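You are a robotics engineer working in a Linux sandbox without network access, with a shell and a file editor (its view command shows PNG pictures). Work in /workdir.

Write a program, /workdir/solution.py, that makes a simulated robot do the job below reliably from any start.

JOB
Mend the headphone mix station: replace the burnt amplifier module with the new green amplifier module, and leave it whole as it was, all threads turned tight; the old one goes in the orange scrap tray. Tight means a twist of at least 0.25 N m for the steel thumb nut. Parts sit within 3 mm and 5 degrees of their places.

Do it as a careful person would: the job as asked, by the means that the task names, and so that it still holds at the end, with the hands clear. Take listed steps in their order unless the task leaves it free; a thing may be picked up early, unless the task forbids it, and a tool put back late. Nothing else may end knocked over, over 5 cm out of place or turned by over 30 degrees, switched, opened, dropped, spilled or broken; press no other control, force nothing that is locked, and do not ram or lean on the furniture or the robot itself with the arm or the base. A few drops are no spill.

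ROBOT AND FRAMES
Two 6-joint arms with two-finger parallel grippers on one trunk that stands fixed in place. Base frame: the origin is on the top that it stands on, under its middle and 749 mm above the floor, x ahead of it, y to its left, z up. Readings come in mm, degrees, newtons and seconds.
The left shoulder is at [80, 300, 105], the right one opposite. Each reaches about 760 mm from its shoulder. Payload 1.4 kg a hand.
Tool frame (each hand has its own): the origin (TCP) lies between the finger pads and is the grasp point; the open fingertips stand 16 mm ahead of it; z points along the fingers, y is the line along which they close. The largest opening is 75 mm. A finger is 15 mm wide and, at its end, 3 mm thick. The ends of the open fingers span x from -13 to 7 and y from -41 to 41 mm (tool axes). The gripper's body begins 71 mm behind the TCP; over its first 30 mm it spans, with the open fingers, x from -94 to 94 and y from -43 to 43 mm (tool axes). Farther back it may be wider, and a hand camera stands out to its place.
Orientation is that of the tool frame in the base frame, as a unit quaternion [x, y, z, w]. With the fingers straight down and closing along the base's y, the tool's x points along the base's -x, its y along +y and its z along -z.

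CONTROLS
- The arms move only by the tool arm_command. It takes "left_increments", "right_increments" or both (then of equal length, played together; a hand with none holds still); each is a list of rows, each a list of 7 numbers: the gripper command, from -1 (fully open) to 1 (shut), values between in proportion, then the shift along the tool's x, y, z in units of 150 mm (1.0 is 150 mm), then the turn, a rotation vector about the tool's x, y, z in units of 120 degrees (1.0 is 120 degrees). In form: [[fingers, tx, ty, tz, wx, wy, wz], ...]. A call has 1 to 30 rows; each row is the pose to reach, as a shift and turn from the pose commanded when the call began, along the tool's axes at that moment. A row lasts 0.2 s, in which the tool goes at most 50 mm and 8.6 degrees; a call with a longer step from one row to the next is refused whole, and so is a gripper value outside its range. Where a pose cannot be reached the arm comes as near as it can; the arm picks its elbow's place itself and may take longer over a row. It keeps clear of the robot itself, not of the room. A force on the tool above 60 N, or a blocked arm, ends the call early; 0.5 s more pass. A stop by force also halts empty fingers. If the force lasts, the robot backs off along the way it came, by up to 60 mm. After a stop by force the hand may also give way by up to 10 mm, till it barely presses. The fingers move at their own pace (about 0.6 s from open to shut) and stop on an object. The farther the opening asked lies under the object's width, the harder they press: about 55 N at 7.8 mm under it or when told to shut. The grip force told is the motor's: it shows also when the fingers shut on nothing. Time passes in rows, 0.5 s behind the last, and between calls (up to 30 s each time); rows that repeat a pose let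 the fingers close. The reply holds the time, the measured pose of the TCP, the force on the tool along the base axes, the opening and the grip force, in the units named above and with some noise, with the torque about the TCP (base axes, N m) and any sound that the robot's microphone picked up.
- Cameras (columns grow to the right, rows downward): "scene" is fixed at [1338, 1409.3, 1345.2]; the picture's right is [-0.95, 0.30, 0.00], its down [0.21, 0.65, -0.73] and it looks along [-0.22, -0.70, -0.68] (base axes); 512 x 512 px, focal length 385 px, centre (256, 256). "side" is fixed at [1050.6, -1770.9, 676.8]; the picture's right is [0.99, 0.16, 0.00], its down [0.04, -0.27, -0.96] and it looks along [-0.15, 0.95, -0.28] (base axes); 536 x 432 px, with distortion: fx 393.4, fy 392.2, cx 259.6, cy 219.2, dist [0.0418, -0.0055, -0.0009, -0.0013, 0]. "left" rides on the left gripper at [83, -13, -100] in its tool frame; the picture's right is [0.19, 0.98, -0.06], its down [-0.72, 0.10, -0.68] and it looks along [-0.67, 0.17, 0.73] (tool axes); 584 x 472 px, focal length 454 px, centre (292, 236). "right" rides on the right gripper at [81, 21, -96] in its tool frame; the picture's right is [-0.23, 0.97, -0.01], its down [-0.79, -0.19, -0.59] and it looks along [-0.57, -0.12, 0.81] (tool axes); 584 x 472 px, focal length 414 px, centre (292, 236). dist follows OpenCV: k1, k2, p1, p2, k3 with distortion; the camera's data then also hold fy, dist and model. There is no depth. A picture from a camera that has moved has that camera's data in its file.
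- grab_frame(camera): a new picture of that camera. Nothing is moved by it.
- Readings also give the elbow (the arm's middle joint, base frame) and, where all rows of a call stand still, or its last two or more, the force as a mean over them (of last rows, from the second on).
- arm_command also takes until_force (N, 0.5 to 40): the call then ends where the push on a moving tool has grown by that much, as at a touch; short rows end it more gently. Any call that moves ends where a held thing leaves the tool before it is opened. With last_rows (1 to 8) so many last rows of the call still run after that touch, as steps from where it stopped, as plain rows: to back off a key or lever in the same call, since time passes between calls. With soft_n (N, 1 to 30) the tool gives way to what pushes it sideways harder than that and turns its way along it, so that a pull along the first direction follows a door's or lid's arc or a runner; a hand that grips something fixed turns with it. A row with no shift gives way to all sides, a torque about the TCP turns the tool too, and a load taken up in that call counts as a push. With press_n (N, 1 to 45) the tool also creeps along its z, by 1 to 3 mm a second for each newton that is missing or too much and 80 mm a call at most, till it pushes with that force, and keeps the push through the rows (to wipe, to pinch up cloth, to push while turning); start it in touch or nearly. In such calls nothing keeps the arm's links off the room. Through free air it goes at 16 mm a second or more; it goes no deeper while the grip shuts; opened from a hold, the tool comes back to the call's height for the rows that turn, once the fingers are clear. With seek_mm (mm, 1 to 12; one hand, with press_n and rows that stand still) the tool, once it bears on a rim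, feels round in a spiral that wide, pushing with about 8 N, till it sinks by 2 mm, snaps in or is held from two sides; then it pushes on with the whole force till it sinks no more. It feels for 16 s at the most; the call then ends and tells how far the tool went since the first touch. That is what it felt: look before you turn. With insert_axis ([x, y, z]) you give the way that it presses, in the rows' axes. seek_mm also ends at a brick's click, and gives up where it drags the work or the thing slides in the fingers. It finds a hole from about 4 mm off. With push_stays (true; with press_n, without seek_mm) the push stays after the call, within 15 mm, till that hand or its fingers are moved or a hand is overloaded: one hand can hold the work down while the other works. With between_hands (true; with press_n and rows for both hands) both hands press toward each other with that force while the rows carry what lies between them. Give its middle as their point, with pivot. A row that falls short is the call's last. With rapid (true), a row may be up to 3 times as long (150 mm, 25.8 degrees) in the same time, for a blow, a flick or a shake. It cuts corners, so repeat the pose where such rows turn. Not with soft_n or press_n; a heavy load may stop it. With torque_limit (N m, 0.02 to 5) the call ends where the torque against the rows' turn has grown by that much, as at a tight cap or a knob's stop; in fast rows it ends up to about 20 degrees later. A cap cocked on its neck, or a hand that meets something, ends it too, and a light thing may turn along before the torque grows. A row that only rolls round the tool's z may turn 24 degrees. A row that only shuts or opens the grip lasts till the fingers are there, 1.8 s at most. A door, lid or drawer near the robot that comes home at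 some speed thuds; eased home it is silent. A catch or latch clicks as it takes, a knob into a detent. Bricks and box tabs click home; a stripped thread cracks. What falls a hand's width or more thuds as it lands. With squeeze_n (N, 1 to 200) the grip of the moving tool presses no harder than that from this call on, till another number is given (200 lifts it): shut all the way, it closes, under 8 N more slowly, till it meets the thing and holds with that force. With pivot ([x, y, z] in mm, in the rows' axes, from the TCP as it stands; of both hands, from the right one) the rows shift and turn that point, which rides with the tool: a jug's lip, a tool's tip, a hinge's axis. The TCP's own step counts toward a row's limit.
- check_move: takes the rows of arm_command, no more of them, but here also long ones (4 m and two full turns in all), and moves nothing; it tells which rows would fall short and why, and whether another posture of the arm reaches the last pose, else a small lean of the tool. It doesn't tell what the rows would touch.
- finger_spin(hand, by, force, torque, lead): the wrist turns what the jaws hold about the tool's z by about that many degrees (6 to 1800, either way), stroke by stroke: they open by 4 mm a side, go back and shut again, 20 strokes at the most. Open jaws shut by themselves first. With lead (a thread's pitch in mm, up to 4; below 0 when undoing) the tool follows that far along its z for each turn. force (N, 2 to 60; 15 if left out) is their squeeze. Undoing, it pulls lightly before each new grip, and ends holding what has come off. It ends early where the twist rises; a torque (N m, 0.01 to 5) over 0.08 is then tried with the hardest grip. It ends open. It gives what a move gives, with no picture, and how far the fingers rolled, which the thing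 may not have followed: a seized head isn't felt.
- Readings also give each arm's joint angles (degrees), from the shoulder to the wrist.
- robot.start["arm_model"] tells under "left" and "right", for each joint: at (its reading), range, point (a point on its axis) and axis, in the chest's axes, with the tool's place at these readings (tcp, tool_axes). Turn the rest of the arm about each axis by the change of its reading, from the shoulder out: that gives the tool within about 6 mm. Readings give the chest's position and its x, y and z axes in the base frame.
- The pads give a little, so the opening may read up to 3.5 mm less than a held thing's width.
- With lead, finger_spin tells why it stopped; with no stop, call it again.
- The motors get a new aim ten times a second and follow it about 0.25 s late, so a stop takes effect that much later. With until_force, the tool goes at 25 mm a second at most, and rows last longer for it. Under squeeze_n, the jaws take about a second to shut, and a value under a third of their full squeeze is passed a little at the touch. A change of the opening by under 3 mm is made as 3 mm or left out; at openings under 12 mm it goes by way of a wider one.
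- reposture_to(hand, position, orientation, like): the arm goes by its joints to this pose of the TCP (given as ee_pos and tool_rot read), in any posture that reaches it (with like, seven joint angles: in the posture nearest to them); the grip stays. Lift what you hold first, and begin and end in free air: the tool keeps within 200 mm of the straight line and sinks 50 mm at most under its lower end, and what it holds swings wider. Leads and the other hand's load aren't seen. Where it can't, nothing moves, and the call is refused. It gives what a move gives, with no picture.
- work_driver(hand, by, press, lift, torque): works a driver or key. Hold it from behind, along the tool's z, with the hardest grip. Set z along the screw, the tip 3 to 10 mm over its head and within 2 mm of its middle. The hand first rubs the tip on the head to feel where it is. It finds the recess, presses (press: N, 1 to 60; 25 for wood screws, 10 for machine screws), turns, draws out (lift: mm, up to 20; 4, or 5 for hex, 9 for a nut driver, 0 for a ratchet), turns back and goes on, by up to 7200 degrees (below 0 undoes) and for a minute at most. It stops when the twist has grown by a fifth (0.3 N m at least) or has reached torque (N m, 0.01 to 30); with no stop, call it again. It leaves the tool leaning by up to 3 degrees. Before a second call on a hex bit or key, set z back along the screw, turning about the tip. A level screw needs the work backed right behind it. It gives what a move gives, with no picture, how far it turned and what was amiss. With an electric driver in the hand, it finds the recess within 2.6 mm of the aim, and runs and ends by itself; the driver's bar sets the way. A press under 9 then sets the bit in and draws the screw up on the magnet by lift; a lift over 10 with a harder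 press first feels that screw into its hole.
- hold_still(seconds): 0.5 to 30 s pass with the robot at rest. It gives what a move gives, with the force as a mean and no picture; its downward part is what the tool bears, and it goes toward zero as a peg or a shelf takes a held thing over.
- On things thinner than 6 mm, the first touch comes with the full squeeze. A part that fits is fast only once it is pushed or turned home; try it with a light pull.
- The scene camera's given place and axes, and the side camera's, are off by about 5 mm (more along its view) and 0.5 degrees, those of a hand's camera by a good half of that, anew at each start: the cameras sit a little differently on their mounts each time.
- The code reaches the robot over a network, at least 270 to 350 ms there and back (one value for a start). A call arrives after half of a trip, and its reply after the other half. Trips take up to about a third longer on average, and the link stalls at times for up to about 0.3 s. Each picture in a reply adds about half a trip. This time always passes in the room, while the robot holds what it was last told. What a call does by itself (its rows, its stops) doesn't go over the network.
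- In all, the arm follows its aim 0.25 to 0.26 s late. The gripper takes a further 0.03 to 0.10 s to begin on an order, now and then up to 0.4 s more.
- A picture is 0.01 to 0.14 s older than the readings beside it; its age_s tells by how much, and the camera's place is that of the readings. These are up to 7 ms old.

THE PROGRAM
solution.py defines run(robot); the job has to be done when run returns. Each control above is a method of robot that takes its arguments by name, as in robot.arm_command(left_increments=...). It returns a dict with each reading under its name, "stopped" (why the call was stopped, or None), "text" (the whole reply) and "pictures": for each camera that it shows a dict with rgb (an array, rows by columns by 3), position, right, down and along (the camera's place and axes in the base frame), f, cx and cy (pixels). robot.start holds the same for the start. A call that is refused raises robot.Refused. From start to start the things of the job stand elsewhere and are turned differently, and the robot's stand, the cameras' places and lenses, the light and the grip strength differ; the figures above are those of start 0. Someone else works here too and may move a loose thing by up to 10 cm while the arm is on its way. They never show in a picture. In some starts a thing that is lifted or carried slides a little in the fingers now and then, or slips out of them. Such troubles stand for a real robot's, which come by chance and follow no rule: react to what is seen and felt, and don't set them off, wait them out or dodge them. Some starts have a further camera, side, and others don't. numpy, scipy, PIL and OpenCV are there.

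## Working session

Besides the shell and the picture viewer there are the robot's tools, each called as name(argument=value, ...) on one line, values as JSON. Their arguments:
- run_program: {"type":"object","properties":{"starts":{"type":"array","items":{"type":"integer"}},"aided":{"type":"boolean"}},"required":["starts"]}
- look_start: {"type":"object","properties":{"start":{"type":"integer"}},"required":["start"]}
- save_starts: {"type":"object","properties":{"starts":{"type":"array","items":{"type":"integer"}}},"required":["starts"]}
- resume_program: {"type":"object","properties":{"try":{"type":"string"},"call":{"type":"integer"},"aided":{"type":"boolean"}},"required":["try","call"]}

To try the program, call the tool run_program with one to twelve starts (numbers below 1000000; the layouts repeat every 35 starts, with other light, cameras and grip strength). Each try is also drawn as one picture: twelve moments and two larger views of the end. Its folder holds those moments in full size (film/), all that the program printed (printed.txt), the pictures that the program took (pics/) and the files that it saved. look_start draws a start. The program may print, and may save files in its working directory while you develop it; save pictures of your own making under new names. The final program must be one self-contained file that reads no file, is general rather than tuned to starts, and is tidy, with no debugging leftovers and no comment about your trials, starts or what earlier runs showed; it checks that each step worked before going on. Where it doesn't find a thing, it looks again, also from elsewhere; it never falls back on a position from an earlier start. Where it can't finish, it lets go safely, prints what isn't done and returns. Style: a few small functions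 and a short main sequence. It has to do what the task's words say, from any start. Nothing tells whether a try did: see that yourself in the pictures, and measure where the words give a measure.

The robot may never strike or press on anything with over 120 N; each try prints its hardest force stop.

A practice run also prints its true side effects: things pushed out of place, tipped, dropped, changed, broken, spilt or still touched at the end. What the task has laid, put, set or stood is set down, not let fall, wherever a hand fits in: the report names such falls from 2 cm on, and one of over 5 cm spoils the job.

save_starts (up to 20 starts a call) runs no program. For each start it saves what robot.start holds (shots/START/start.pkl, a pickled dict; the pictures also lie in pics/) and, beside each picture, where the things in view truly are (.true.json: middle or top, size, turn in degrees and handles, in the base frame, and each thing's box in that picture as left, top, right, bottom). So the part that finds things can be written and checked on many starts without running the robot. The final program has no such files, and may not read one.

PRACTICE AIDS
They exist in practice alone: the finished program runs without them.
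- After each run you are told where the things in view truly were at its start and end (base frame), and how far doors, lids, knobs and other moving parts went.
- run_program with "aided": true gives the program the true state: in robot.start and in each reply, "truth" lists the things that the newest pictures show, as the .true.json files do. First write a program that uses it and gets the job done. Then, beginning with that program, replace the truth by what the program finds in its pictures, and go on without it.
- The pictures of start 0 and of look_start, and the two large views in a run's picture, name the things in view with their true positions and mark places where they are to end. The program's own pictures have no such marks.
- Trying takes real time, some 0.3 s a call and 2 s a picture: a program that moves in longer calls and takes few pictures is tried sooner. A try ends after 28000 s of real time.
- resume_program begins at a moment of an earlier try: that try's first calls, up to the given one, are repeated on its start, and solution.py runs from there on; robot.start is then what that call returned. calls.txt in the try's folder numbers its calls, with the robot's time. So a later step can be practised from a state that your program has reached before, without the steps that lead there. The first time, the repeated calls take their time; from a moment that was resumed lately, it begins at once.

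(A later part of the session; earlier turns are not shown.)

run_program(starts=[334,305,307,308,310,311,312,314])

```text
start 334: the program ran to its end; ended at 492 s after 252 calls; force stops 0; side effects: none; picture: runs/057_start334/film.png
truly, at the start (base frame, mm): mix station case middle [203.0, -107.0, 27.0], turned 92.0 degrees; mix station faceplate middle [203.0, -107.0, 50.0], turned 92.0 degrees; green amplifier module middle [337.0, 286.0, 19.0], turned 16.0 degrees; steel thumb nut middle [172.0, -194.0, 49.0], turned 92.0 degrees; red level knob middle [238.0, -189.0, 54.0], turned 92.0 degrees; yellow level knob middle [236.0, -147.0, 54.0], turned 92.0 degrees; green level knob middle [235.0, -105.0, 54.0], turned 92.0 degrees; blue level knob middle [233.0, -63.0, 54.0], turned 92.0 degrees; white level knob middle [231.0, -21.0, 54.0], turned 92.0 degrees; orange scrap tray top [210.0, 237.0, 11.0], turned 101.0 degrees; grey spares board middle [254.0, 232.0, 6.0], turned 93.0 degrees; orange scrap tray middle [210.0, 237.0, 18.0], turned 101.0 degrees; blue album cassette middle [256.0, -377.0, -265.0], turned -163.0 degrees; black stylus scale middle [321.0, 198.0, -289.0], turned 94.0 degrees; yellow kids t-shirt middle [50.0, 519.0, 30.0], its own corners (two of the hem, then the upper outer ends) [[129.0, 521.0, 0.0], [56.0, 515.0, -1.0], [4.0, 619.0, -1.0], [102.0, 440.0, -1.0]], the middle of its top edge [-33.0, 544.0, 3.0], 20% lying open; silver record weight middle [309.0, -136.0, -281.0], turned 91.0 degrees
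truly, at the end (base frame, mm): mix station case middle [203.0, -107.0, 27.0], turned 92.0 degrees; mix station faceplate middle [203.0, -107.0, 50.0], turned 92.0 degrees; green amplifier module middle [337.0, 286.0, 19.0], turned 16.0 degrees; steel thumb nut middle [172.0, -194.0, 49.0], turned 92.0 degrees; steel thumb nut middle [165.0, -22.0, 49.0], turned 92.0 degrees; red level knob middle [238.0, -189.0, 54.0], turned 92.0 degrees; yellow level knob middle [236.0, -147.0, 54.0], turned 92.0 degrees; green level knob middle [235.0, -105.0, 54.0], turned 92.0 degrees; blue level knob middle [233.0, -63.0, 54.0], turned 92.0 degrees; white level knob middle [231.0, -21.0, 54.0], turned 92.0 degrees; orange scrap tray middle [210.0, 237.0, 18.0], turned 101.0 degrees; grey spares board middle [254.0, 232.0, 6.0], turned 93.0 degrees; yellow kids t-shirt middle [50.0, 519.0, 30.0], its own corners (two of the hem, then the upper outer ends) [[129.0, 521.0, 0.0], [56.0, 515.0, -1.0], [4.0, 619.0, -1.0], [102.0, 440.0, -1.0]], the middle of its top edge [-33.0, 544.0, 3.0], 20% lying open; pink polishing cloth middle [80.0, -604.0, 16.0], its own corners [[86.0, -716.0, -1.0], [73.0, -622.0, -1.0], [-7.0, -543.0, -1.0], [178.0, -593.0, -1.0]], 32% lying open
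Stopped: the fingers missed the red knob. Not done: take off the red knob; take off the yellow knob; take off the green knob; take off the blue knob; take off the white knob; take off the left thumb nut; take off the right thumb nut; take off the faceplate; put the burnt module in the scrap tray; plug in the new module; put the faceplate back; screw the left thumb nut tight; screw the right thumb nut tight; put the red knob back; put the yellow knob back; put the green knob back; put the blue knob back; put the white knob back.

start 305: the simulator could not run this start; take another

start 307: the program ran to its end; ended at 1897 s after 1076 calls; force stops 0; side effects: none; picture: runs/057_start307/film.png
truly, at the start (base frame, mm): mix station case middle [339.0, -16.0, 21.0], turned 88.0 degrees; mix station faceplate middle [339.0, -16.0, 44.0], turned 88.0 degrees; green amplifier module middle [452.0, 258.0, 4.0], turned 91.0 degrees; steel thumb nut middle [303.0, -101.0, 43.0], turned 88.0 degrees; steel thumb nut middle [308.0, 71.0, 43.0], turned 88.0 degrees; red level knob middle [369.0, -100.0, 48.0], turned 88.0 degrees; yellow level knob middle [370.0, -58.0, 48.0], turned 88.0 degrees; green level knob middle [371.0, -16.0, 48.0], turned 88.0 degrees; blue level knob middle [372.0, 26.0, 48.0], turned 88.0 degrees; white level knob middle [374.0, 68.0, 48.0], turned 88.0 degrees; orange scrap tray top [276.0, 342.0, 5.0], turned 172.0 degrees; grey spares board middle [334.0, 335.0, 0.0], turned 94.0 degrees; orange scrap tray middle [276.0, 342.0, 12.0], turned 172.0 degrees; pink polishing cloth middle [163.0, -525.0, 10.0], its own corners [[173.0, -637.0, -7.0], [156.0, -543.0, -7.0], [74.0, -466.0, -7.0], [261.0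, -511.0, -7.0]], 32% lying open; black stylus scale middle [378.0, 286.0, -295.0], turned 96.0 degrees; walnut record brush middle [377.0, 161.0, -290.0], turned 86.0 degrees
truly, at the end (base frame, mm): mix station case middle [340.0, -15.0, 21.0], turned 88.0 degrees; mix station faceplate middle [341.0, -16.0, 44.0], turned 88.0 degrees; green amplifier module middle [316.0, -15.0, 17.0], turned 89.0 degrees; steel thumb nut middle [304.0, -100.0, 43.0], turned -139.0 degrees; steel thumb nut middle [309.0, 72.0, 43.0], turned 118.0 degrees; red level knob middle [370.0, -100.0, 48.0], turned 87.0 degrees; yellow level knob middle [371.0, -58.0, 48.0], turned 89.0 degrees; green level knob middle [372.0, -16.0, 48.0], turned 88.0 degrees; blue level knob middle [374.0, 26.0, 48.0], turned 87.0 degrees; white level knob middle [375.0, 68.0, 48.0], turned 87.0 degrees; burnt amplifier module middle [277.0, 342.0, 17.0], turned 112.0 degrees; orange scrap tray top [276.0, 342.0, 5.0], turned 172.0 degrees; orange scrap tray middle [276.0, 342.0, 12.0], turned 172.0 degrees; grey spares board middle [334.0, 335.0, 0.0], turned 94.0 degrees; pink polishing cloth middle [163.0, -525.0, 10.0], its own corners [[173.0, -637.0, -7.0], [156.0, -543.0, -7.0], [74.0, -466.0, -7.0], [261.0, -511.0, -7.0]], 32% lying open; yellow kids t-shirt middle [95.0, 597.0, 24.0], its own corners (two of the hem, then the upper outer ends) [[174.0, 601.0, -6.0], [102.0, 593.0, -6.0], [46.0, 695.0, -7.0], [150.0, 520.0, -7.0]], the middle of its top edge [12.0, 620.0, -3.0], 20% lying open
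The station is mended.

start 308: the program ran to its end; ended at 1945 s after 1145 calls; force stops 0; side effects: none; picture: runs/057_start308/film.png
truly, at the start (base frame, mm): mix station case middle [240.0, -113.0, 24.0], turned 26.0 degrees; mix station faceplate middle [240.0, -113.0, 46.0], turned 26.0 degrees; green amplifier module middle [354.0, 258.0, 18.0], turned -89.0 degrees; steel thumb nut middle [148.0, -120.0, 45.0], turned 26.0 degrees; steel thumb nut middle [303.0, -45.0, 45.0], turned 26.0 degrees; red level knob middle [179.0, -178.0, 50.0], turned 26.0 degrees; yellow level knob middle [216.0, -160.0, 50.0], turned 26.0 degrees; green level knob middle [254.0, -142.0, 50.0], turned 26.0 degrees; blue level knob middle [292.0, -124.0, 50.0], turned 26.0 degrees; white level knob middle [330.0, -105.0, 50.0], turned 26.0 degrees; grey spares board middle [299.0, 257.0, 3.0], turned 91.0 degrees; orange scrap tray middle [273.0, 270.0, 15.0], turned 10.0 degrees; black stylus scale middle [281.0, 255.0, -292.0], turned 91.0 degrees; blue album cassette middle [194.0, -256.0, -268.0], turned 176.0 degrees; blue album cassette middle [191.0, -300.0, -268.0], turned 174.0 degrees; blue album cassette middle [198.0, -212.0, -268.0], turned 175.0 degrees
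truly, at the end (base frame, mm): mix station case middle [240.0, -112.0, 24.0], turned 25.0 degrees; mix station faceplate middle [240.0, -112.0, 46.0], turned 25.0 degrees; steel thumb nut middle [148.0, -118.0, 45.0], turned 108.0 degrees; steel thumb nut middle [303.0, -44.0, 45.0], turned 37.0 degrees; red level knob middle [178.0, -177.0, 50.0], turned 25.0 degrees; yellow level knob middle [216.0, -159.0, 50.0], turned 25.0 degrees; green level knob middle [254.0, -141.0, 50.0], turned 25.0 degrees; blue level knob middle [292.0, -123.0, 50.0], turned 25.0 degrees; burnt amplifier module middle [273.0, 274.0, 20.0], turned -170.0 degrees; orange scrap tray middle [274.0, 270.0, 15.0], turned 10.0 degrees; grey spares board middle [299.0, 257.0, 3.0], turned 91.0 degrees; pink polishing cloth middle [0.0, -535.0, 13.0], its own corners [[0.0, -647.0, -4.0], [-9.0, -552.0, -4.0], [-84.0, -469.0, -4.0], [98.0, -528.0, -4.0]], 32% lying open; yellow kids t-shirt middle [25.0, 589.0, 27.0], its own corners (two of the hem, then the upper outer ends) [[105.0, 587.0, -4.0], [32.0, 584.0, -4.0], [-15.0, 691.0, -4.0], [73.0, 508.0, -4.0]], the middle of its top edge [-56.0, 619.0, 0.0], 20% lying open
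The station is mended.

start 310: the program ran to its end; ended at 2100 s after 1131 calls; force stops 0; side effects: none; picture: runs/057_start310/film.png
truly, at the start (base frame, mm): mix station case middle [207.0, -13.0, 27.0], turned 21.0 degrees; mix station faceplate middle [207.0, -13.0, 50.0], turned 21.0 degrees; green amplifier module middle [382.0, 188.0, 19.0], turned -79.0 degrees; steel thumb nut middle [115.0, -12.0, 49.0], turned 21.0 degrees; steel thumb nut middle [276.0, 49.0, 49.0], turned 21.0 degrees; red level knob middle [140.0, -73.0, 54.0], turned 21.0 degrees; yellow level knob middle [179.0, -58.0, 54.0], turned 21.0 degrees; green level knob middle [218.0, -43.0, 54.0], turned 21.0 degrees; blue level knob middle [258.0, -28.0, 54.0], turned 21.0 degrees; white level knob middle [297.0, -13.0, 54.0], turned 21.0 degrees; orange scrap tray top [227.0, 233.0, 11.0], turned 127.0 degrees; grey spares board middle [277.0, 230.0, 6.0], turned 86.0 degrees; orange scrap tray middle [227.0, 233.0, 18.0], turned 127.0 degrees; purple badge tin middle [278.0, 471.0, -151.0], turned 100.0 degrees; white fan box right side middle [174.0, 358.0, -167.0], turned to -0.0 degrees (shut 90.0, open 0.0); orange memory stick box middle [201.0, 493.0, -151.0], turned 81.0 degrees
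truly, at the end (base frame, mm): mix station case middle [204.0, -8.0, 27.0], turned 26.0 degrees; mix station faceplate middle [203.0, -7.0, 50.0], turned 26.0 degrees; green amplifier module middle [194.0, 14.0, 24.0], turned 26.0 degrees; steel thumb nut middle [112.0, -14.0, 49.0], turned 68.0 degrees; steel thumb nut middle [267.0, 60.0, 49.0], turned 46.0 degrees; red level knob middle [143.0, -73.0, 54.0], turned 26.0 degrees; yellow level knob middle [180.0, -55.0, 54.0], turned 26.0 degrees; green level knob middle [218.0, -37.0, 54.0], turned 26.0 degrees; blue level knob middle [256.0, -18.0, 54.0], turned 26.0 degrees; white level knob middle [294.0, 0.0, 54.0], turned 26.0 degrees; burnt amplifier module middle [229.0, 232.0, 23.0], turned 126.0 degrees; orange scrap tray top [227.0, 233.0, 11.0], turned 127.0 degrees; orange scrap tray middle [227.0, 233.0, 18.0], turned 127.0 degrees; grey spares board middle [277.0, 230.0, 6.0], turned 86.0 degrees; yellow kids t-shirt middle [19.0, 538.0, 30.0], its own corners (two of the hem, then the upper outer ends) [[98.0, 541.0, 0.0], [26.0, 534.0, 0.0], [-28.0, 638.0, -1.0], [72.0, 460.0, -1.0]], the middle of its top edge [-64.0, 563.0, 3.0], 20% lying open; pink polishing cloth middle [61.0, -585.0, 16.0], its own corners [[68.0, -697.0, -1.0], [53.0, -603.0, -1.0], [-27.0, -524.0, -1.0], [159.0, -573.0, -1.0]], 32% lying open
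truly, parts that move: white fan box right side turns from 90 (shut) to 0 (open) degrees: -0 at the start, -0 to -0 on the way, -0 at the end; white fan box right back ear turns from 90 (shut) to 0 (open) degrees: 0 at the start, 0 to 0 on the way, 0 at the end
The station is mended.

start 311: the program ran to its end; ended at 1945 s after 1096 calls; force stops 0; side effects: none; picture: runs/057_start311/film.png
truly, at the start (base frame, mm): mix station case middle [316.0, -1.0, 29.0], turned 132.0 degrees; mix station faceplate middle [316.0, -1.0, 51.0], turned 132.0 degrees; green amplifier module middle [349.0, 315.0, 21.0], turned 179.0 degrees; steel thumb nut middle [348.0, -88.0, 50.0], turned 132.0 degrees; red level knob middle [396.0, -43.0, 55.0], turned 132.0 degrees; yellow level knob middle [368.0, -11.0, 55.0], turned 132.0 degrees; orange scrap tray top [287.0, 245.0, 13.0], turned 102.0 degrees; orange scrap tray middle [287.0, 245.0, 20.0], turned 102.0 degrees; grey spares board middle [331.0, 258.0, 8.0], turned 96.0 degrees; white fan box inner wall middle [398.0, 258.0, -166.0], turned to 0.0 degrees (shut 90.0, open 0.0); yellow kids t-shirt middle [85.0, 532.0, 31.0], its own corners (two of the hem, then the upper outer ends) [[163.0, 540.0, 1.0], [92.0, 528.0, 1.0], [32.0, 628.0, 1.0], [142.0, 457.0, 1.0]], the middle of its top edge [0.0, 551.0, 4.0], 20% lying open; pink polishing cloth middle [199.0, -586.0, 18.0], its own corners [[213.0, -697.0, 1.0], [193.0, -604.0, 0.0], [107.0, -531.0, 0.0], [296.0, -568.0, 0.0]], 32% lying open; blue album cassette middle [350.0, -262.0, -263.0], turned 179.0 degrees; blue album cassette middle [349.0, -306.0, -263.0], turned 180.0 degrees; blue album cassette middle [351.0, -218.0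, -263.0], turned 178.0 degrees; blue album cassette middle [348.0, -350.0, -263.0], turned 178.0 degrees
truly, at the end (base frame, mm): mix station case middle [316.0, -7.0, 29.0], turned 135.0 degrees; mix station faceplate middle [317.0, -7.0, 51.0], turned 135.0 degrees; green amplifier module middle [300.0, -24.0, 25.0], turned 135.0 degrees; steel thumb nut middle [353.0, -92.0, 50.0], turned -114.0 degrees; steel thumb nut middle [232.0, 30.0, 50.0], turned -176.0 degrees; red level knob middle [398.0, -44.0, 55.0], turned 135.0 degrees; yellow level knob middle [369.0, -14.0, 55.0], turned 134.0 degrees; green level knob middle [339.0, 16.0, 55.0], turned 135.0 degrees; blue level knob middle [309.0, 46.0, 55.0], turned 135.0 degrees; white level knob middle [280.0, 76.0, 55.0], turned 136.0 degrees; burnt amplifier module middle [287.0, 247.0, 25.0], turned -16.0 degrees; orange scrap tray top [287.0, 246.0, 13.0], turned 102.0 degrees; orange scrap tray middle [287.0, 246.0, 20.0], turned 102.0 degrees; grey spares board middle [331.0, 258.0, 8.0], turned 96.0 degrees; yellow kids t-shirt middle [85.0, 532.0, 31.0], its own corners (two of the hem, then the upper outer ends) [[163.0, 540.0, 1.0], [92.0, 528.0, 1.0], [32.0, 628.0, 1.0], [142.0, 457.0, 1.0]], the middle of its top edge [0.0, 551.0, 4.0], 20% lying open; pink polishing cloth middle [199.0, -586.0, 18.0], its own corners [[213.0, -697.0, 1.0], [193.0, -604.0, 0.0], [107.0, -531.0, 0.0], [296.0, -568.0, 0.0]], 32% lying open
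truly, parts that move: white fan box inner wall turns from 90 (shut) to 0 (open) degrees: 0 at the start, 0 to 0 on the way, 0 at the end
The station is mended.

start 312: the program ran to its end; ended at 1988 s after 1113 calls; force stops 0; side effects: none; picture: runs/057_start312/film.png
truly, at the start (base frame, mm): mix station case middle [263.0, -39.0, 27.0], turned 20.0 degrees; mix station faceplate middle [263.0, -39.0, 50.0], turned 20.0 degrees; green amplifier module middle [381.0, 265.0, 19.0], turned -9.0 degrees; steel thumb nut middle [171.0, -37.0, 49.0], turned 20.0 degrees; steel thumb nut middle [332.0, 23.0, 49.0], turned 20.0 degrees; red level knob middle [196.0, -98.0, 54.0], turned 20.0 degrees; yellow level knob middle [235.0, -84.0, 54.0], turned 20.0 degrees; green level knob middle [275.0, -69.0, 54.0], turned 20.0 degrees; blue level knob middle [314.0, -54.0, 54.0], turned 20.0 degrees; white level knob middle [353.0, -40.0, 54.0], turned 20.0 degrees; orange scrap tray top [272.0, 239.0, 11.0], turned -57.0 degrees; grey spares board middle [321.0, 231.0, 6.0], turned 80.0 degrees; orange scrap tray middle [272.0, 239.0, 18.0], turned -57.0 degrees; blue album cassette middle [294.0, -274.0, -265.0], turned 169.0 degrees; blue album cassette middle [287.0, -318.0, -265.0], turned 170.0 degrees; blue album cassette middle [280.0, -361.0, -265.0], turned 171.0 degrees
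truly, at the end (base frame, mm): mix station case middle [265.0, -39.0, 27.0], turned 19.0 degrees; mix station faceplate middle [265.0, -40.0, 50.0], turned 18.0 degrees; green amplifier module middle [257.0, -17.0, 23.0], turned 19.0 degrees; steel thumb nut middle [172.0, -35.0, 49.0], turned 77.0 degrees; steel thumb nut middle [335.0, 20.0, 49.0], turned -26.0 degrees; red level knob middle [195.0, -97.0, 54.0], turned 19.0 degrees; yellow level knob middle [235.0, -83.0, 54.0], turned 19.0 degrees; green level knob middle [275.0, -70.0, 54.0], turned 17.0 degrees; blue level knob middle [315.0, -56.0, 54.0], turned 17.0 degrees; white level knob middle [354.0, -43.0, 54.0], turned 18.0 degrees; burnt amplifier module middle [273.0, 243.0, 23.0], turned 61.0 degrees; orange scrap tray top [272.0, 239.0, 11.0], turned -57.0 degrees; orange scrap tray middle [272.0, 239.0, 18.0], turned -57.0 degrees; grey spares board middle [321.0, 231.0, 6.0], turned 80.0 degrees; yellow kids t-shirt middle [43.0, 518.0, 30.0], its own corners (two of the hem, then the upper outer ends) [[123.0, 522.0, 0.0], [51.0, 514.0, 0.0], [-5.0, 617.0, -1.0], [98.0, 441.0, -1.0]], the middle of its top edge [-40.0, 541.0, 3.0], 20% lying open; pink polishing cloth middle [109.0, -604.0, 17.0], its own corners [[118.0, -716.0, 0.0], [102.0, -622.0, -1.0], [20.0, -545.0, -1.0], [207.0, -590.0, -1.0]], 32% lying open
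The station is mended.

start 314: the program ran to its end; ended at 1996 s after 1096 calls; force stops 0; side effects: none; picture: runs/057_start314/film.png
truly, at the start (base frame, mm): mix station case middle [324.0, -1.0, 22.0], turned 84.0 degrees; mix station faceplate middle [324.0, -1.0, 45.0], turned 84.0 degrees; green amplifier module middle [300.0, 256.0, 14.0], turned 116.0 degrees; steel thumb nut middle [282.0, -83.0, 44.0], turned 84.0 degrees; steel thumb nut middle [299.0, 88.0, 44.0], turned 84.0 degrees; red level knob middle [347.0, -87.0, 49.0], turned 84.0 degrees; yellow level knob middle [352.0, -46.0, 49.0], turned 84.0 degrees; green level knob middle [356.0, -4.0, 49.0], turned 84.0 degrees; blue level knob middle [360.0, 38.0, 49.0], turned 84.0 degrees; white level knob middle [365.0, 80.0, 49.0], turned 84.0 degrees; orange scrap tray top [223.0, 211.0, 6.0], turned -169.0 degrees; grey spares board middle [265.0, 211.0, 1.0], turned 79.0 degrees; orange scrap tray middle [223.0, 211.0, 13.0], turned -169.0 degrees; brown goods board middle [146.0, 453.0, -169.0], turned 98.0 degrees; black stylus scale middle [287.0, 202.0, -294.0], turned 95.0 degrees
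truly, at the end (base frame, mm): mix station case middle [324.0, 0.0, 22.0], turned 84.0 degrees; mix station faceplate middle [325.0, 1.0, 45.0], turned 84.0 degrees; green amplifier module middle [301.0, 3.0, 19.0], turned 84.0 degrees; steel thumb nut middle [281.0, -82.0, 44.0], turned 105.0 degrees; steel thumb nut middle [300.0, 89.0, 44.0], turned 91.0 degrees; red level knob middle [347.0, -87.0, 49.0], turned 83.0 degrees; yellow level knob middle [352.0, -45.0, 49.0], turned 83.0 degrees; green level knob middle [356.0, -3.0, 49.0], turned 84.0 degrees; blue level knob middle [361.0, 39.0, 49.0], turned 85.0 degrees; white level knob middle [365.0, 80.0, 49.0], turned 84.0 degrees; orange scrap tray top [223.0, 211.0, 6.0], turned -169.0 degrees; orange scrap tray middle [223.0, 211.0, 13.0], turned -169.0 degrees; grey spares board middle [265.0, 211.0, 1.0], turned 79.0 degrees; yellow kids t-shirt middle [9.0, 517.0, 25.0], its own corners (two of the hem, then the upper outer ends) [[88.0, 521.0, -5.0], [16.0, 513.0, -5.0], [-39.0, 616.0, -6.0], [63.0, 439.0, -6.0]], the middle of its top edge [-74.0, 541.0, -2.0], 20% lying open; pink polishing cloth middle [62.0, -605.0, 11.0], its own corners [[70.0, -717.0, -5.0], [55.0, -623.0, -6.0], [-27.0, -546.0, -6.0], [160.0, -593.0, -6.0]], 32% lying open; brown goods board middle [146.0, 453.0, -169.0], turned 98.0 degrees
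The station is mended.
```

```bash
cd /workdir && ls runs/057_start334 && ls runs/057_start334/pics | wc -l && cut -c1-200 runs/057_start334/calls.txt | head -130
```

```text
calls.txt
film
film.png
pics
printed.txt
solution.py
100
1 0.2 s grab_frame
2 0.8 s grab_frame
3 1.6 s check_move
4 4.4 s arm_command
5 4.8 s check_move
6 9.0 s arm_command
7 9.4 s grab_frame
8 11.4 s check_move
9 14.7 s arm_command
10 15.0 s grab_frame
11 15.8 s check_move
12 21.4 s arm_command
13 21.8 s check_move
14 26.5 s arm_command
15 26.8 s check_move
16 31.3 s arm_command
17 31.6 s grab_frame
18 32.4 s check_move
19 37.0 s arm_command
20 37.4 s check_move
21 41.9 s arm_command
22 42.2 s check_move
23 45.9 s arm_command
24 46.2 s grab_frame
25 47.0 s check_move
26 50.6 s arm_command
27 51.0 s check_move
28 54.9 s arm_command
29 55.2 s grab_frame
30 56.0 s check_move
31 59.8 s arm_command
32 60.2 s check_move
33 64.8 s arm_command
34 65.2 s grab_frame
35 65.9 s check_move
36 72.0 s arm_command
37 72.4 s grab_frame
38 73.1 s check_move
39 79.0 s arm_command
40 79.3 s grab_frame
41 80.1 s check_move
42 84.5 s arm_command
43 84.9 s check_move
44 89.2 s arm_command
45 89.5 s grab_frame
46 90.3 s check_move
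47 94.3 s arm_command
48 94.7 s check_move
49 98.5 s arm_command
50 98.9 s check_move
51 105.0 s arm_command
52 105.3 s grab_frame
53 106.1 s check_move
54 111.9 s arm_command
55 112.2 s grab_frame
56 113.1 s check_move
57 118.0 s arm_command
58 118.3 s check_move
59 122.8 s arm_command
60 123.2 s grab_frame
61 123.9 s check_move
62 128.3 s arm_command
63 128.7 s check_move
64 133.6 s arm_command
65 133.9 s grab_frame
66 134.7 s check_move
67 139.6 s arm_command
68 140.0 s check_move
69 144.8 s arm_command
70 145.2 s grab_frame
71 146.0 s check_move
72 150.7 s arm_command
73 151.0 s check_move
74 155.5 s arm_command
75 155.8 s grab_frame
76 156.6 s check_move
77 159.1 s arm_command
78 159.4 s grab_frame
79 160.2 s check_move
80 164.7 s arm_command
81 165.0 s check_move
82 169.3 s arm_command
83 169.6 s check_move
84 173.1 s arm_command
85 173.4 s grab_frame
86 174.2 s check_move
87 176.5 s arm_command
88 176.8 s grab_frame
89 177.6 s check_move
90 182.1 s arm_command
91 182.4 s grab_frame
92 190.8 s check_move
93 194.4 s arm_command
94 194.8 s check_move
95 201.3 s arm_command
96 201.6 s grab_frame
97 202.6 s check_move
98 209.1 s arm_command
99 209.5 s check_move
100 214.1 s arm_command
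101 214.5 s grab_frame
102 245.0 s check_move
103 249.7 s arm_command
104 250.1 s check_move
105 253.5 s arm_command
106 253.9 s grab_frame
107 255.6 s check_move
108 260.3 s arm_command
109 260.6 s grab_frame
110 267.6 s arm_command
111 268.0 s check_move
112 273.5 s arm_command
113 273.9 s check_move
114 276.9 s arm_command
115 277.3 s grab_frame
116 279.0 s arm_command
117 279.4 s check_move
118 281.0 s arm_command
119 281.4 s grab_frame
120 283.0 s arm_command
121 284.3 s arm_command
122 286.5 s arm_command
123 288.2 s arm_command
124 289.3 s arm_command
125 290.3 s arm_command
126 291.4 s arm_command
127 292.7 s arm_command
128 293.0 s check_move
129 294.7 s arm_command
130 295.4 s check_move
```

View /workdir/runs/057_start334/film.png

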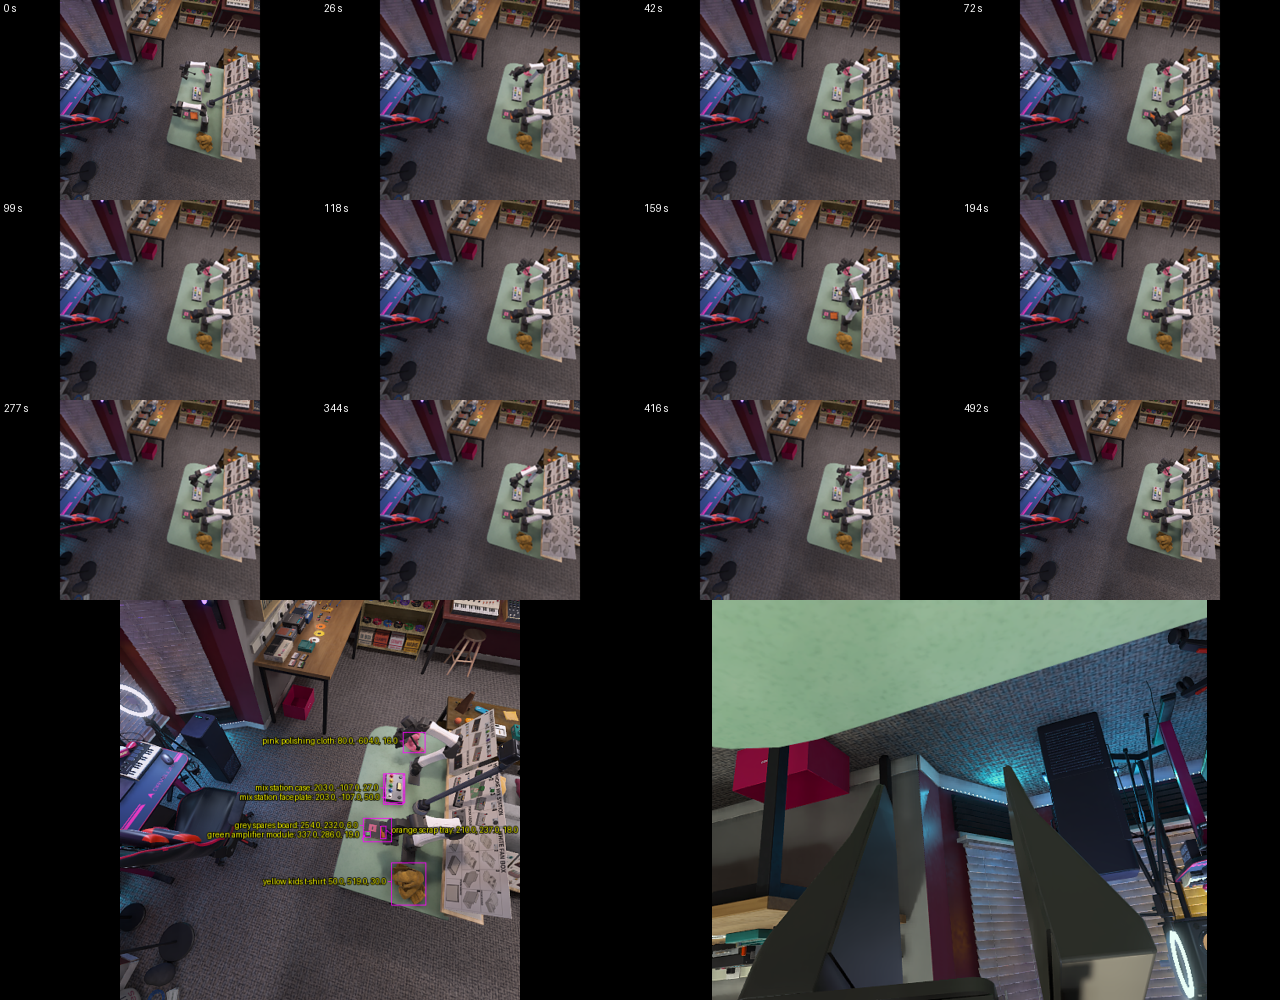

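```bash
cd /workdir && cat src/i_handling.py
```

```text
# ------------------------------------------------------------------ picking up and setting down


def watch(bench, arm, part, needed=True):
    """Looks at a part that the hand is coming to, which must still be near where it was."""
    before, view = bench.where(part), arm.look()
    if arm.part not in (None, part):
        check_hand(arm, view)
    seen = sight(bench, arm, view) if part.seated else locate(bench, view, part)
    if needed and not seen or norm(log6(inv(before) @ bench.where(part))) > 30:
        part.astray = not part.seated
        raise Trouble(f"the {part.name} is not where it was")


def closing(arm, part, last):
    """Openings through which the fingers close gently on a part."""
    return [w for w in part.width + np.array([4, .5, -3, -6.5]) if last + 3 <= w <= arm.opening - 3] + [last]


def take(bench, arm, part, grasp):
    """Brings the fingers around a part, correcting by sight on the way, and closes them."""
    arm.grip(part.opening)
    bench.go(arm, above(bench.where(part) @ grasp, part.hover))
    watch(bench, arm, part)
    arm.straight(above(bench.where(part) @ grasp, .7 * part.hover))
    arm.settle(above(bench.where(part) @ grasp, .7 * part.hover), 2.5)
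    arm.straight(above(bench.where(part) @ grasp, 0 if part.seated else 4))
    watch(bench, arm, part, needed=not part.seated)
    arm.settle(bench.where(part) @ grasp, 1.2)
    arm.grip(*closing(arm, part, 0))
    if not -3.5 < arm.width - part.width < (1.5 if part.seated else 4.5):
        if arm.width < 12 or not part.seated:
            bench.lose(part)
        arm.grip(part.opening)
        raise Trouble(f"the fingers missed the {part.name}")
    arm.part, arm.grasp = part, inv(bench.where(part)) @ arm.tool
    check_hand(arm, arm.look(), fresh=True)


def let_go(bench, arm):
    part = arm.part
    arm.relax()
    part.T, part.astray, arm.part = bench.where(part), False, None
    arm.grip(part.width + 3, part.opening)
    arm.rise(part.hover)


def clings(arm, part, view):
    """Whether a part that was let go still hangs on one of the open fingers."""
    poses = arm.tool @ shift(y=np.array([-.5, .5]) * (arm.width - part.width)) @ inv(arm.grasp)
    return view.fit(part.edges, best_slide(view, part, poses, 15), [1, 1, 1, 5, 5, 5], (6, 4, 3, 3)).worth > 1.3


def set_down(bench, arm, T):
    """Lowers the held part to a pose until something bears it, lets go or else wipes it off, and sees that it stays."""
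    part = arm.part
    arm.settle(shift(z=.8 * part.hover) @ T @ arm.grasp, 4)
    for depth in range(6, 30, 5):
        aim = shift(z=-depth - 1.5 * part.weight) @ T @ arm.grasp
        arm.straight(aim, free=False)
        if arm.tool[2, 3] > aim[2, 3] + 3:
            break
    let_go(bench, arm)
    for depth in (3, 8, 13):
        if not clings(arm, part, view := arm.look()):
            break
        arm.straight(shift(z=-depth) @ aim, free=False)
        arm.straight(shift(z=part.hover) @ T @ arm.grasp, free=False)
    if not locate(bench, view, part):
        part.astray = True
        find(bench, part)
    if norm((part.T - T)[:2, 3]) > 39:
        raise Trouble(f"the {part.name} has not stayed where it was set down")


def park(bench, arm):
    """Sets the held part down on a spot that is seen to be bare."""
    part = arm.part
    while (T := plan_spot(bench, arm, part, arm.grasp)[0]) is not None:
        bench.go(arm, shift(z=part.hover) @ T @ arm.grasp)
        check_hand(arm, view := arm.look())
        colours, seen = view.chart(bench.table)
        taken = seen & bench.footprint(part, T) & (norm((colours[..., 1:] - arm.table_hue) * (1, .6)) > .2)
        if taken.sum() < 12:
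            return set_down(bench, arm, T)
        bench.bare &= ~taken
    raise Trouble(f"there is no room for the {part.name}")


def pick_up(bench, part):
    """The arm that holds a loose part, after picking it up if need be."""
    if not bench.hand_with(part):
        if part.astray:
            find(bench, part)
        arm, grasp = plan_pick(bench, part)
        take(bench, arm, part, grasp)
        arm.rise(part.hover, free=False)
        check_hand(arm, arm.look())
    return bench.hand_with(part)


def fetch(bench, part):
    """The arm that holds a loose part so that it can bring it to its goal; it may be set down on the way."""
    for _ in range(4):
        arm = pick_up(bench, part)
        if fitness(bench, arm, part, arm.grasp[None], 3).any():
            return arm
        park(bench, arm)
    raise Trouble(f"no hand can bring the {part.name} to its place")


# ------------------------------------------------------------------ taking apart


@contextlib.contextmanager
def pressing(bench, arm, hold, newtons=HOLD):
    """Keeps the shut fingers pressed on a spot of the station."""
    arm.grip(0)
    bench.travel(arm, arm.joints(shift(z=32) @ bench.station @ hold))
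    sight(bench, arm, arm.look())
    arm.settle(shift(z=28) @ bench.station @ hold, 2)
    arm.straight(shift(z=-5) @ bench.station @ hold, free=False)
    touch = arm.q
    if norm((arm.tool - bench.station @ hold)[:3, 3]) > 7 or (reply := arm.push(newtons, touch, FINGERTIPS))["stopped"]:
        raise Trouble("the station cannot be held down")
    yield reply
    arm.push(0, touch, FINGERTIPS)
    arm.rise(32)


def pull_off(bench, part):
    """Pulls a knob or module off, harder and harder, while the other hand holds the station down."""
    arm, grasp, hold, _ = plan_hold(bench, part)
    take(bench, arm, part, grasp)
    with pressing(bench, arm.other, hold):
        seated, start = arm.q, arm.tool
        for newtons in range(7, PULL + 1, 3):
            reply = arm.push(-newtons, seated, recoil_upright=True)
            if not arm.holds or "pop" in reply["text"] or arm.tool[2, 3] - start[2, 3] > 8 + .6 * newtons:
                break
        else:
            raise Trouble(f"the {part.name} does not come off")
        part.seated, part.clicked = not arm.holds, False
        arm.straight(shift(z=part.hover) @ start, free=False)
    check_hand(arm, view := arm.look())
    sight(bench, arm, view)


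def lift_plate(bench, plate):
    arm, grasp, _ = plan_lift(bench)
    take(bench, arm, plate, grasp)
    seated, start = arm.q, arm.tool
    for newtons in (5, 9):
        arm.push(-newtons, seated, recoil_upright=True)
    plate.seated = False
    arm.straight(shift(z=plate.hover) @ start, 8, free=False)
    if arm.tool[2, 3] < start[2, 3] + plate.entry + 4:
        plate.seated = True
        raise Trouble("the faceplate does not come off")
    check_hand(arm, arm.look())


def stroke(bench, arm, nut, start, end, pace, openings, sink=0, **options):
    """Moves the fingers through the openings, then turns about the nut's axis, by pace degrees a row."""
    steps = np.r_[0, .5, np.ones(int(abs(end - start) / pace)), .5]
    yaws = start + (end - start) * np.cumsum(steps) / steps.sum()
    gripping = openings[-1] < nut.width
    rises = (yaws - start) / 360 * gripping
    aims = list(arm.aims(arm.joints(bench.where(nut) @ level(0, 0, rises - sink, yaws - yaw_of(arm.grasp @ DOWN)) @ arm.grasp)))
    still = arm.command if gripping else arm.q + arm.lag[:, 0]
    nut.rise = np.clip(nut.rise + rises[-1], 0, nut.entry)
    reply = arm.send([still] * len(openings) + aims, openings + openings[-1:] * len(aims), rapid=True, **options)
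    if gripping and not arm.holds:
        bench.lose(nut)
        raise Trouble(f"the {nut.name} has left the fingers")
    return reply


def swing_back(bench, arm, nut, start, end):
    """Opens the fingers, turns them back and centres them on the nut again."""
    arm.grasp = nut.grasp(end, pitch_of(arm.grasp @ DOWN))
    stroke(bench, arm, nut, start, end, 23, [arm.opening, nut.opening - 3])
    watch(bench, arm, nut, needed=False)
    arm.settle(bench.where(nut) @ arm.grasp, 1.5)


def comes_off(arm):
    """Tries a light pull on what the hand holds."""
    posture, height = arm.q, arm.tool[2, 3]
    arm.push(-4, posture, recoil_upright=True)
    if arm.tool[2, 3] > height + 2.5:
        arm.push(-7, posture, recoil_upright=True)
    if arm.tool[2, 3] > height + 6:
        return True
    arm.push(0, posture)


def loosen(bench, nut):
    """Breaks a nut loose while the other hand keeps the station from turning along."""
    arm, grasp, hold, span = plan_hold(bench, nut)
    take(bench, arm, nut, grasp)
    with pressing(bench, arm.other, hold):
        stroke(bench, arm, nut, low := yaw_of(grasp @ DOWN), low + span, 4, [0])
    let_go(bench, arm)


def unscrew(bench, nut):
    if nut.rise < .1:
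        loosen(bench, nut)
    arm, pitch, low, high, entries = plan_turning(bench, nut, bench.arms, nut.pitches[:3])
    take(bench, arm, nut, nut.grasp(yaw := entries[0], pitch))
    for _ in range(3600 // (high - low)):
        if nut.rise > 2 and comes_off(arm):
            nut.seated = False
            arm.grip(0)
            arm.rise(nut.hover - 8)
            return check_hand(arm, arm.look(), fresh=True)
        if yaw == high:
            swing_back(bench, arm, nut, high, yaw := low)
        stroke(bench, arm, nut, yaw, yaw := high, 14, closing(arm, nut, 19))
    raise Trouble(f"the {nut.name} does not come off")


def take_off(bench, part, detach):
    if part.seated:
        detach(bench, part)
    park(bench, pick_up(bench, part))


def scrap(bench, module):
    """Pulls the burnt module and stands it in the middle of the tray."""
    if bench.tray.astray:
        find(bench, bench.tray)
    if module.seated:
        pull_off(bench, module)
    arm = fetch(bench, module)
    for first in (True, False):
        T = max(goals(bench, module), key=lambda T: bench.ease(arm, module, T, arm.grasp, 3) - arm.miss(T @ arm.grasp) / 20)
        bench.go(arm, shift(z=module.hover) @ T @ arm.grasp)
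        watch(bench, arm, bench.tray, needed=first and bench.caution < 2)
    set_down(bench, arm, T)


# ------------------------------------------------------------------ putting together


def seat_in_view(bench, arm):
    """Where the seat of the held part lies, by the camera on the same hand."""
    check_hand(arm, view := arm.look())
    if not sight(bench, arm, view):
        raise Trouble("the station is not where it was")
    return bench.station @ arm.part.home


def plan_watching(bench, arm):
    """Where the arm waits with the faceplate, at best as it is, and from where the other arm sees the case meanwhile."""
    points, options = apply(bench.station, grid(range(-110, 111, 55), (-65, 0, 65), (0, 25)).T), []
    over = arm.joints(bench.station @ shift(z=[30, 50, 70]) @ arm.grasp)
    aside = over[1:] + 2 * REST[arm.side] * np.eye(6)[0]
    for waiting, liking in zip([arm.q, *aside], (1 / (1 + bench.caution), .5, .4)):
        merit, _, watching, _ = viewpoint(bench, arm.other, points, np.ones(len(points)), 260, np.linspace(waiting, over[0], 4))
        options.append((merit * liking * (bench.gap(arm, waiting) > 15), waiting, watching))
    return max(options, key=lambda option: option[0])[1:]


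def post_watcher(bench, arm):
    """Puts the other camera where it sees the case, which the held faceplate will hide; gives what to use for seat_in_view."""
    watcher, (waiting, watching) = arm.other, plan_watching(bench, arm)
    if waiting is not arm.q:
        bench.travel(arm, waiting)
    bench.travel(watcher, watching)
    watcher.relax()
    if not sight(bench, watcher, watcher.look()):
        raise Trouble("the station is not where it was")
    camera = watcher.tool @ watcher.mount

    def seat_from_aside(bench, arm):
        check_hand(arm, arm.look())
        view, held = watcher.look(), bench.where(arm.part)
        view.camera = camera
        match = view.fit(arm.part.edges, view.slide(arm.part.edges, held, 21)[1], [3, 3, .4, 1, 1, 1], prior=held)
        return held @ inv(match.T) @ bench.station if match.count > 60 else bench.station
    return seat_from_aside


def touch_down(bench, arm, misses, seat_seen=seat_in_view):
    """Lowers the held part onto its seat by sight, after misses a little to one side; gives the seat aimed at."""
    part = arm.part
    aside = part.play * np.sqrt(max(misses - 1, 0)) * np.array([np.cos(2.4 * misses), np.sin(2.4 * misses)])
    for k in range(16):
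        seat = seat_seen(bench, arm) @ shift(*aside)
        if norm(apply(arm.grasp, PAD) - part.pinch) > 7.5:
            raise Trouble(f"the {part.name} has slid in the fingers")
        touch = seat @ shift(z=part.entry)
        over = bench.calibration.tool(arm.side, arm.joints(touch @ arm.grasp) - arm.dip(6))
        if arm.miss(over) > 1.8:
            arm.straight(over, 8)
            arm.settle(over, 1.3)
        elif not arm.trim(touch, .15 + .15 * part.play + .02 * k):
            break
    arm.follow([arm.q + arm.dip((bench.where(part) - touch)[2, 3] + 5)], 3, free=False)
    return seat


def learn_from_miss(bench, arm):
    """A part that rests on the rim of its seat shows how far from the camera it truly is."""
    seat, held = seat_in_view(bench, arm), bench.where(arm.part)
    ray = apply(held, arm.part.pinch) - (arm.tool @ arm.mount)[:3, 3]
    error = arm.part.entry - (held - seat)[2, 3]
    if abs(error) < 2.5 and arm.part is bench.new:
        arm.grasp = inv(shift(*ray * error / ray[2]) @ held) @ arm.tool


def enter(bench, arm, pushes, seat_seen=seat_in_view):
    """Lowers the held part onto its seat and pushes, until it goes in; a part that is in but has not snapped is pushed again."""
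    part = arm.part
    bench.travel(arm, arm.joints(bench.station @ part.home @ shift(z=part.hover) @ arm.grasp))
    for misses in range(8):
        seat = touch_down(bench, arm, misses, seat_seen)
        home = arm.joints(shift(z=(seat - bench.where(part))[2, 3]) @ arm.tool)
        for newtons in pushes:
            part.clicked = "snap" in arm.push(newtons, home)["text"] + arm.push(0, home)["text"]
            height = (bench.where(part) - seat)[2, 3] if arm.holds else part.entry
            if part.clicked or height > max(4.5, .4 * part.entry):
                break
        if part.clicked or height < max(3.5, .3 * part.entry):
            part.seated, part.rise = True, 0
            return
        if seat_seen is seat_in_view:
            learn_from_miss(bench, arm)
        arm.straight(seat @ shift(z=part.entry + 14) @ arm.grasp, free=False)
    raise Trouble(f"the {part.name} does not go in")


def push_home(bench, part):
    """Mounts a knob or module; if it does not snap in from the grip, the fingertips press on its top."""
    if not part.seated:
        arm = fetch(bench, part)
        bench.rest(arm.other)
        enter(bench, arm, (22, 34))
        let_go(bench, arm)
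    upright = part.grasp(np.array(part.yaws), 0)
    arm = min(bench.arms, key=lambda arm: (not fitness(bench, arm, part, upright, 3).any(), arm.miss(bench.where(part) @ upright[0])))
    if not part.clicked:
        bench.rest(arm.other)
        on_top = part.home @ shift(z=part.rise + part.corners[:, 2].max() + TIP - upright[0, 2, 3])
        with pressing(bench, arm, on_top @ upright[fitness(bench, arm, part, upright, 3).argmax()], 46):
            part.rise = 0
    if not sits_right(bench, arm, part, 2 + part.clicked, 3.5):
        pull_off(bench, part)
        raise Trouble(f"the {part.name} does not sit right")


def lay_plate(bench, plate):
    arm = fetch(bench, plate)
    enter(bench, arm, [1], post_watcher(bench, arm))
    let_go(bench, arm)
    plate.seated = False
    if not locate(bench, arm.look(), plate) or norm((plate.T - bench.station)[:3, 3]) > 10 or tilt_of(plate.T) > 1.5:
        park(bench, pick_up(bench, plate))
        raise Trouble("the faceplate does not sit right")
    plate.seated = True


def start_thread(bench, nut):
    """Sets a nut on its stud and turns it until the thread holds; gives the arm and the ends of its stroke."""
    arm = fetch(bench, nut)
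    *_, low, high, entries = plan_turning(bench, nut, [arm], [pitch_of(arm.grasp @ DOWN)])
    for misses in range(6):
        arm.grasp = turn(2, (start := max(entries[-3:])) - yaw_of(arm.grasp @ DOWN)) @ arm.grasp
        bench.go(arm, bench.station @ nut.home @ shift(z=nut.hover) @ arm.grasp)
        touch_down(bench, arm, misses)
        nut.seated, nut.rise = True, nut.entry
        stroke(bench, arm, nut, start, low, 10, [0], sink=5)
        if not comes_off(arm):
            return arm, low, high
        nut.seated = False
    raise Trouble(f"the {nut.name} does not catch the thread")


def tighten(bench, nut):
    """Turns a nut until it resists with a twist of TIGHT, while the other hand keeps the station from turning along."""
    arm, grasp, hold, span = plan_hold(bench, nut)
    low, high = yaw_of(grasp @ DOWN) + np.array([0, span])
    take(bench, arm, nut, turn(2, span) @ grasp)
    with pressing(bench, arm.other, hold):
        for _ in range(40):
            if "torque" in str(stroke(bench, arm, nut, high, low, 3, closing(arm, nut, 0), torque_limit=TIGHT)["stopped"]):
                break
            swing_back(bench, arm, nut, low, high)
        else:
            raise Trouble(f"the {nut.name} does not get tight")
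    let_go(bench, arm)
    nut.rise = 0
    if not sits_right(bench, arm, nut, 1.8):
        unscrew(bench, nut)
        raise Trouble(f"the {nut.name} jams")


def screw_on(bench, nut):
    """Runs a nut down in long strokes until just short of its seat, and turns it tight."""
    if not nut.seated:
        arm, low, high = start_thread(bench, nut)
        while nut.rise > .2:
            swing_back(bench, arm, nut, low, high)
            end = max(low, high - 360 * (nut.rise - .08))
            if stroke(bench, arm, nut, high, end, 14, closing(arm, nut, 20), torque_limit=.2)["stopped"]:
                break
        let_go(bench, arm)
    tighten(bench, nut)
```

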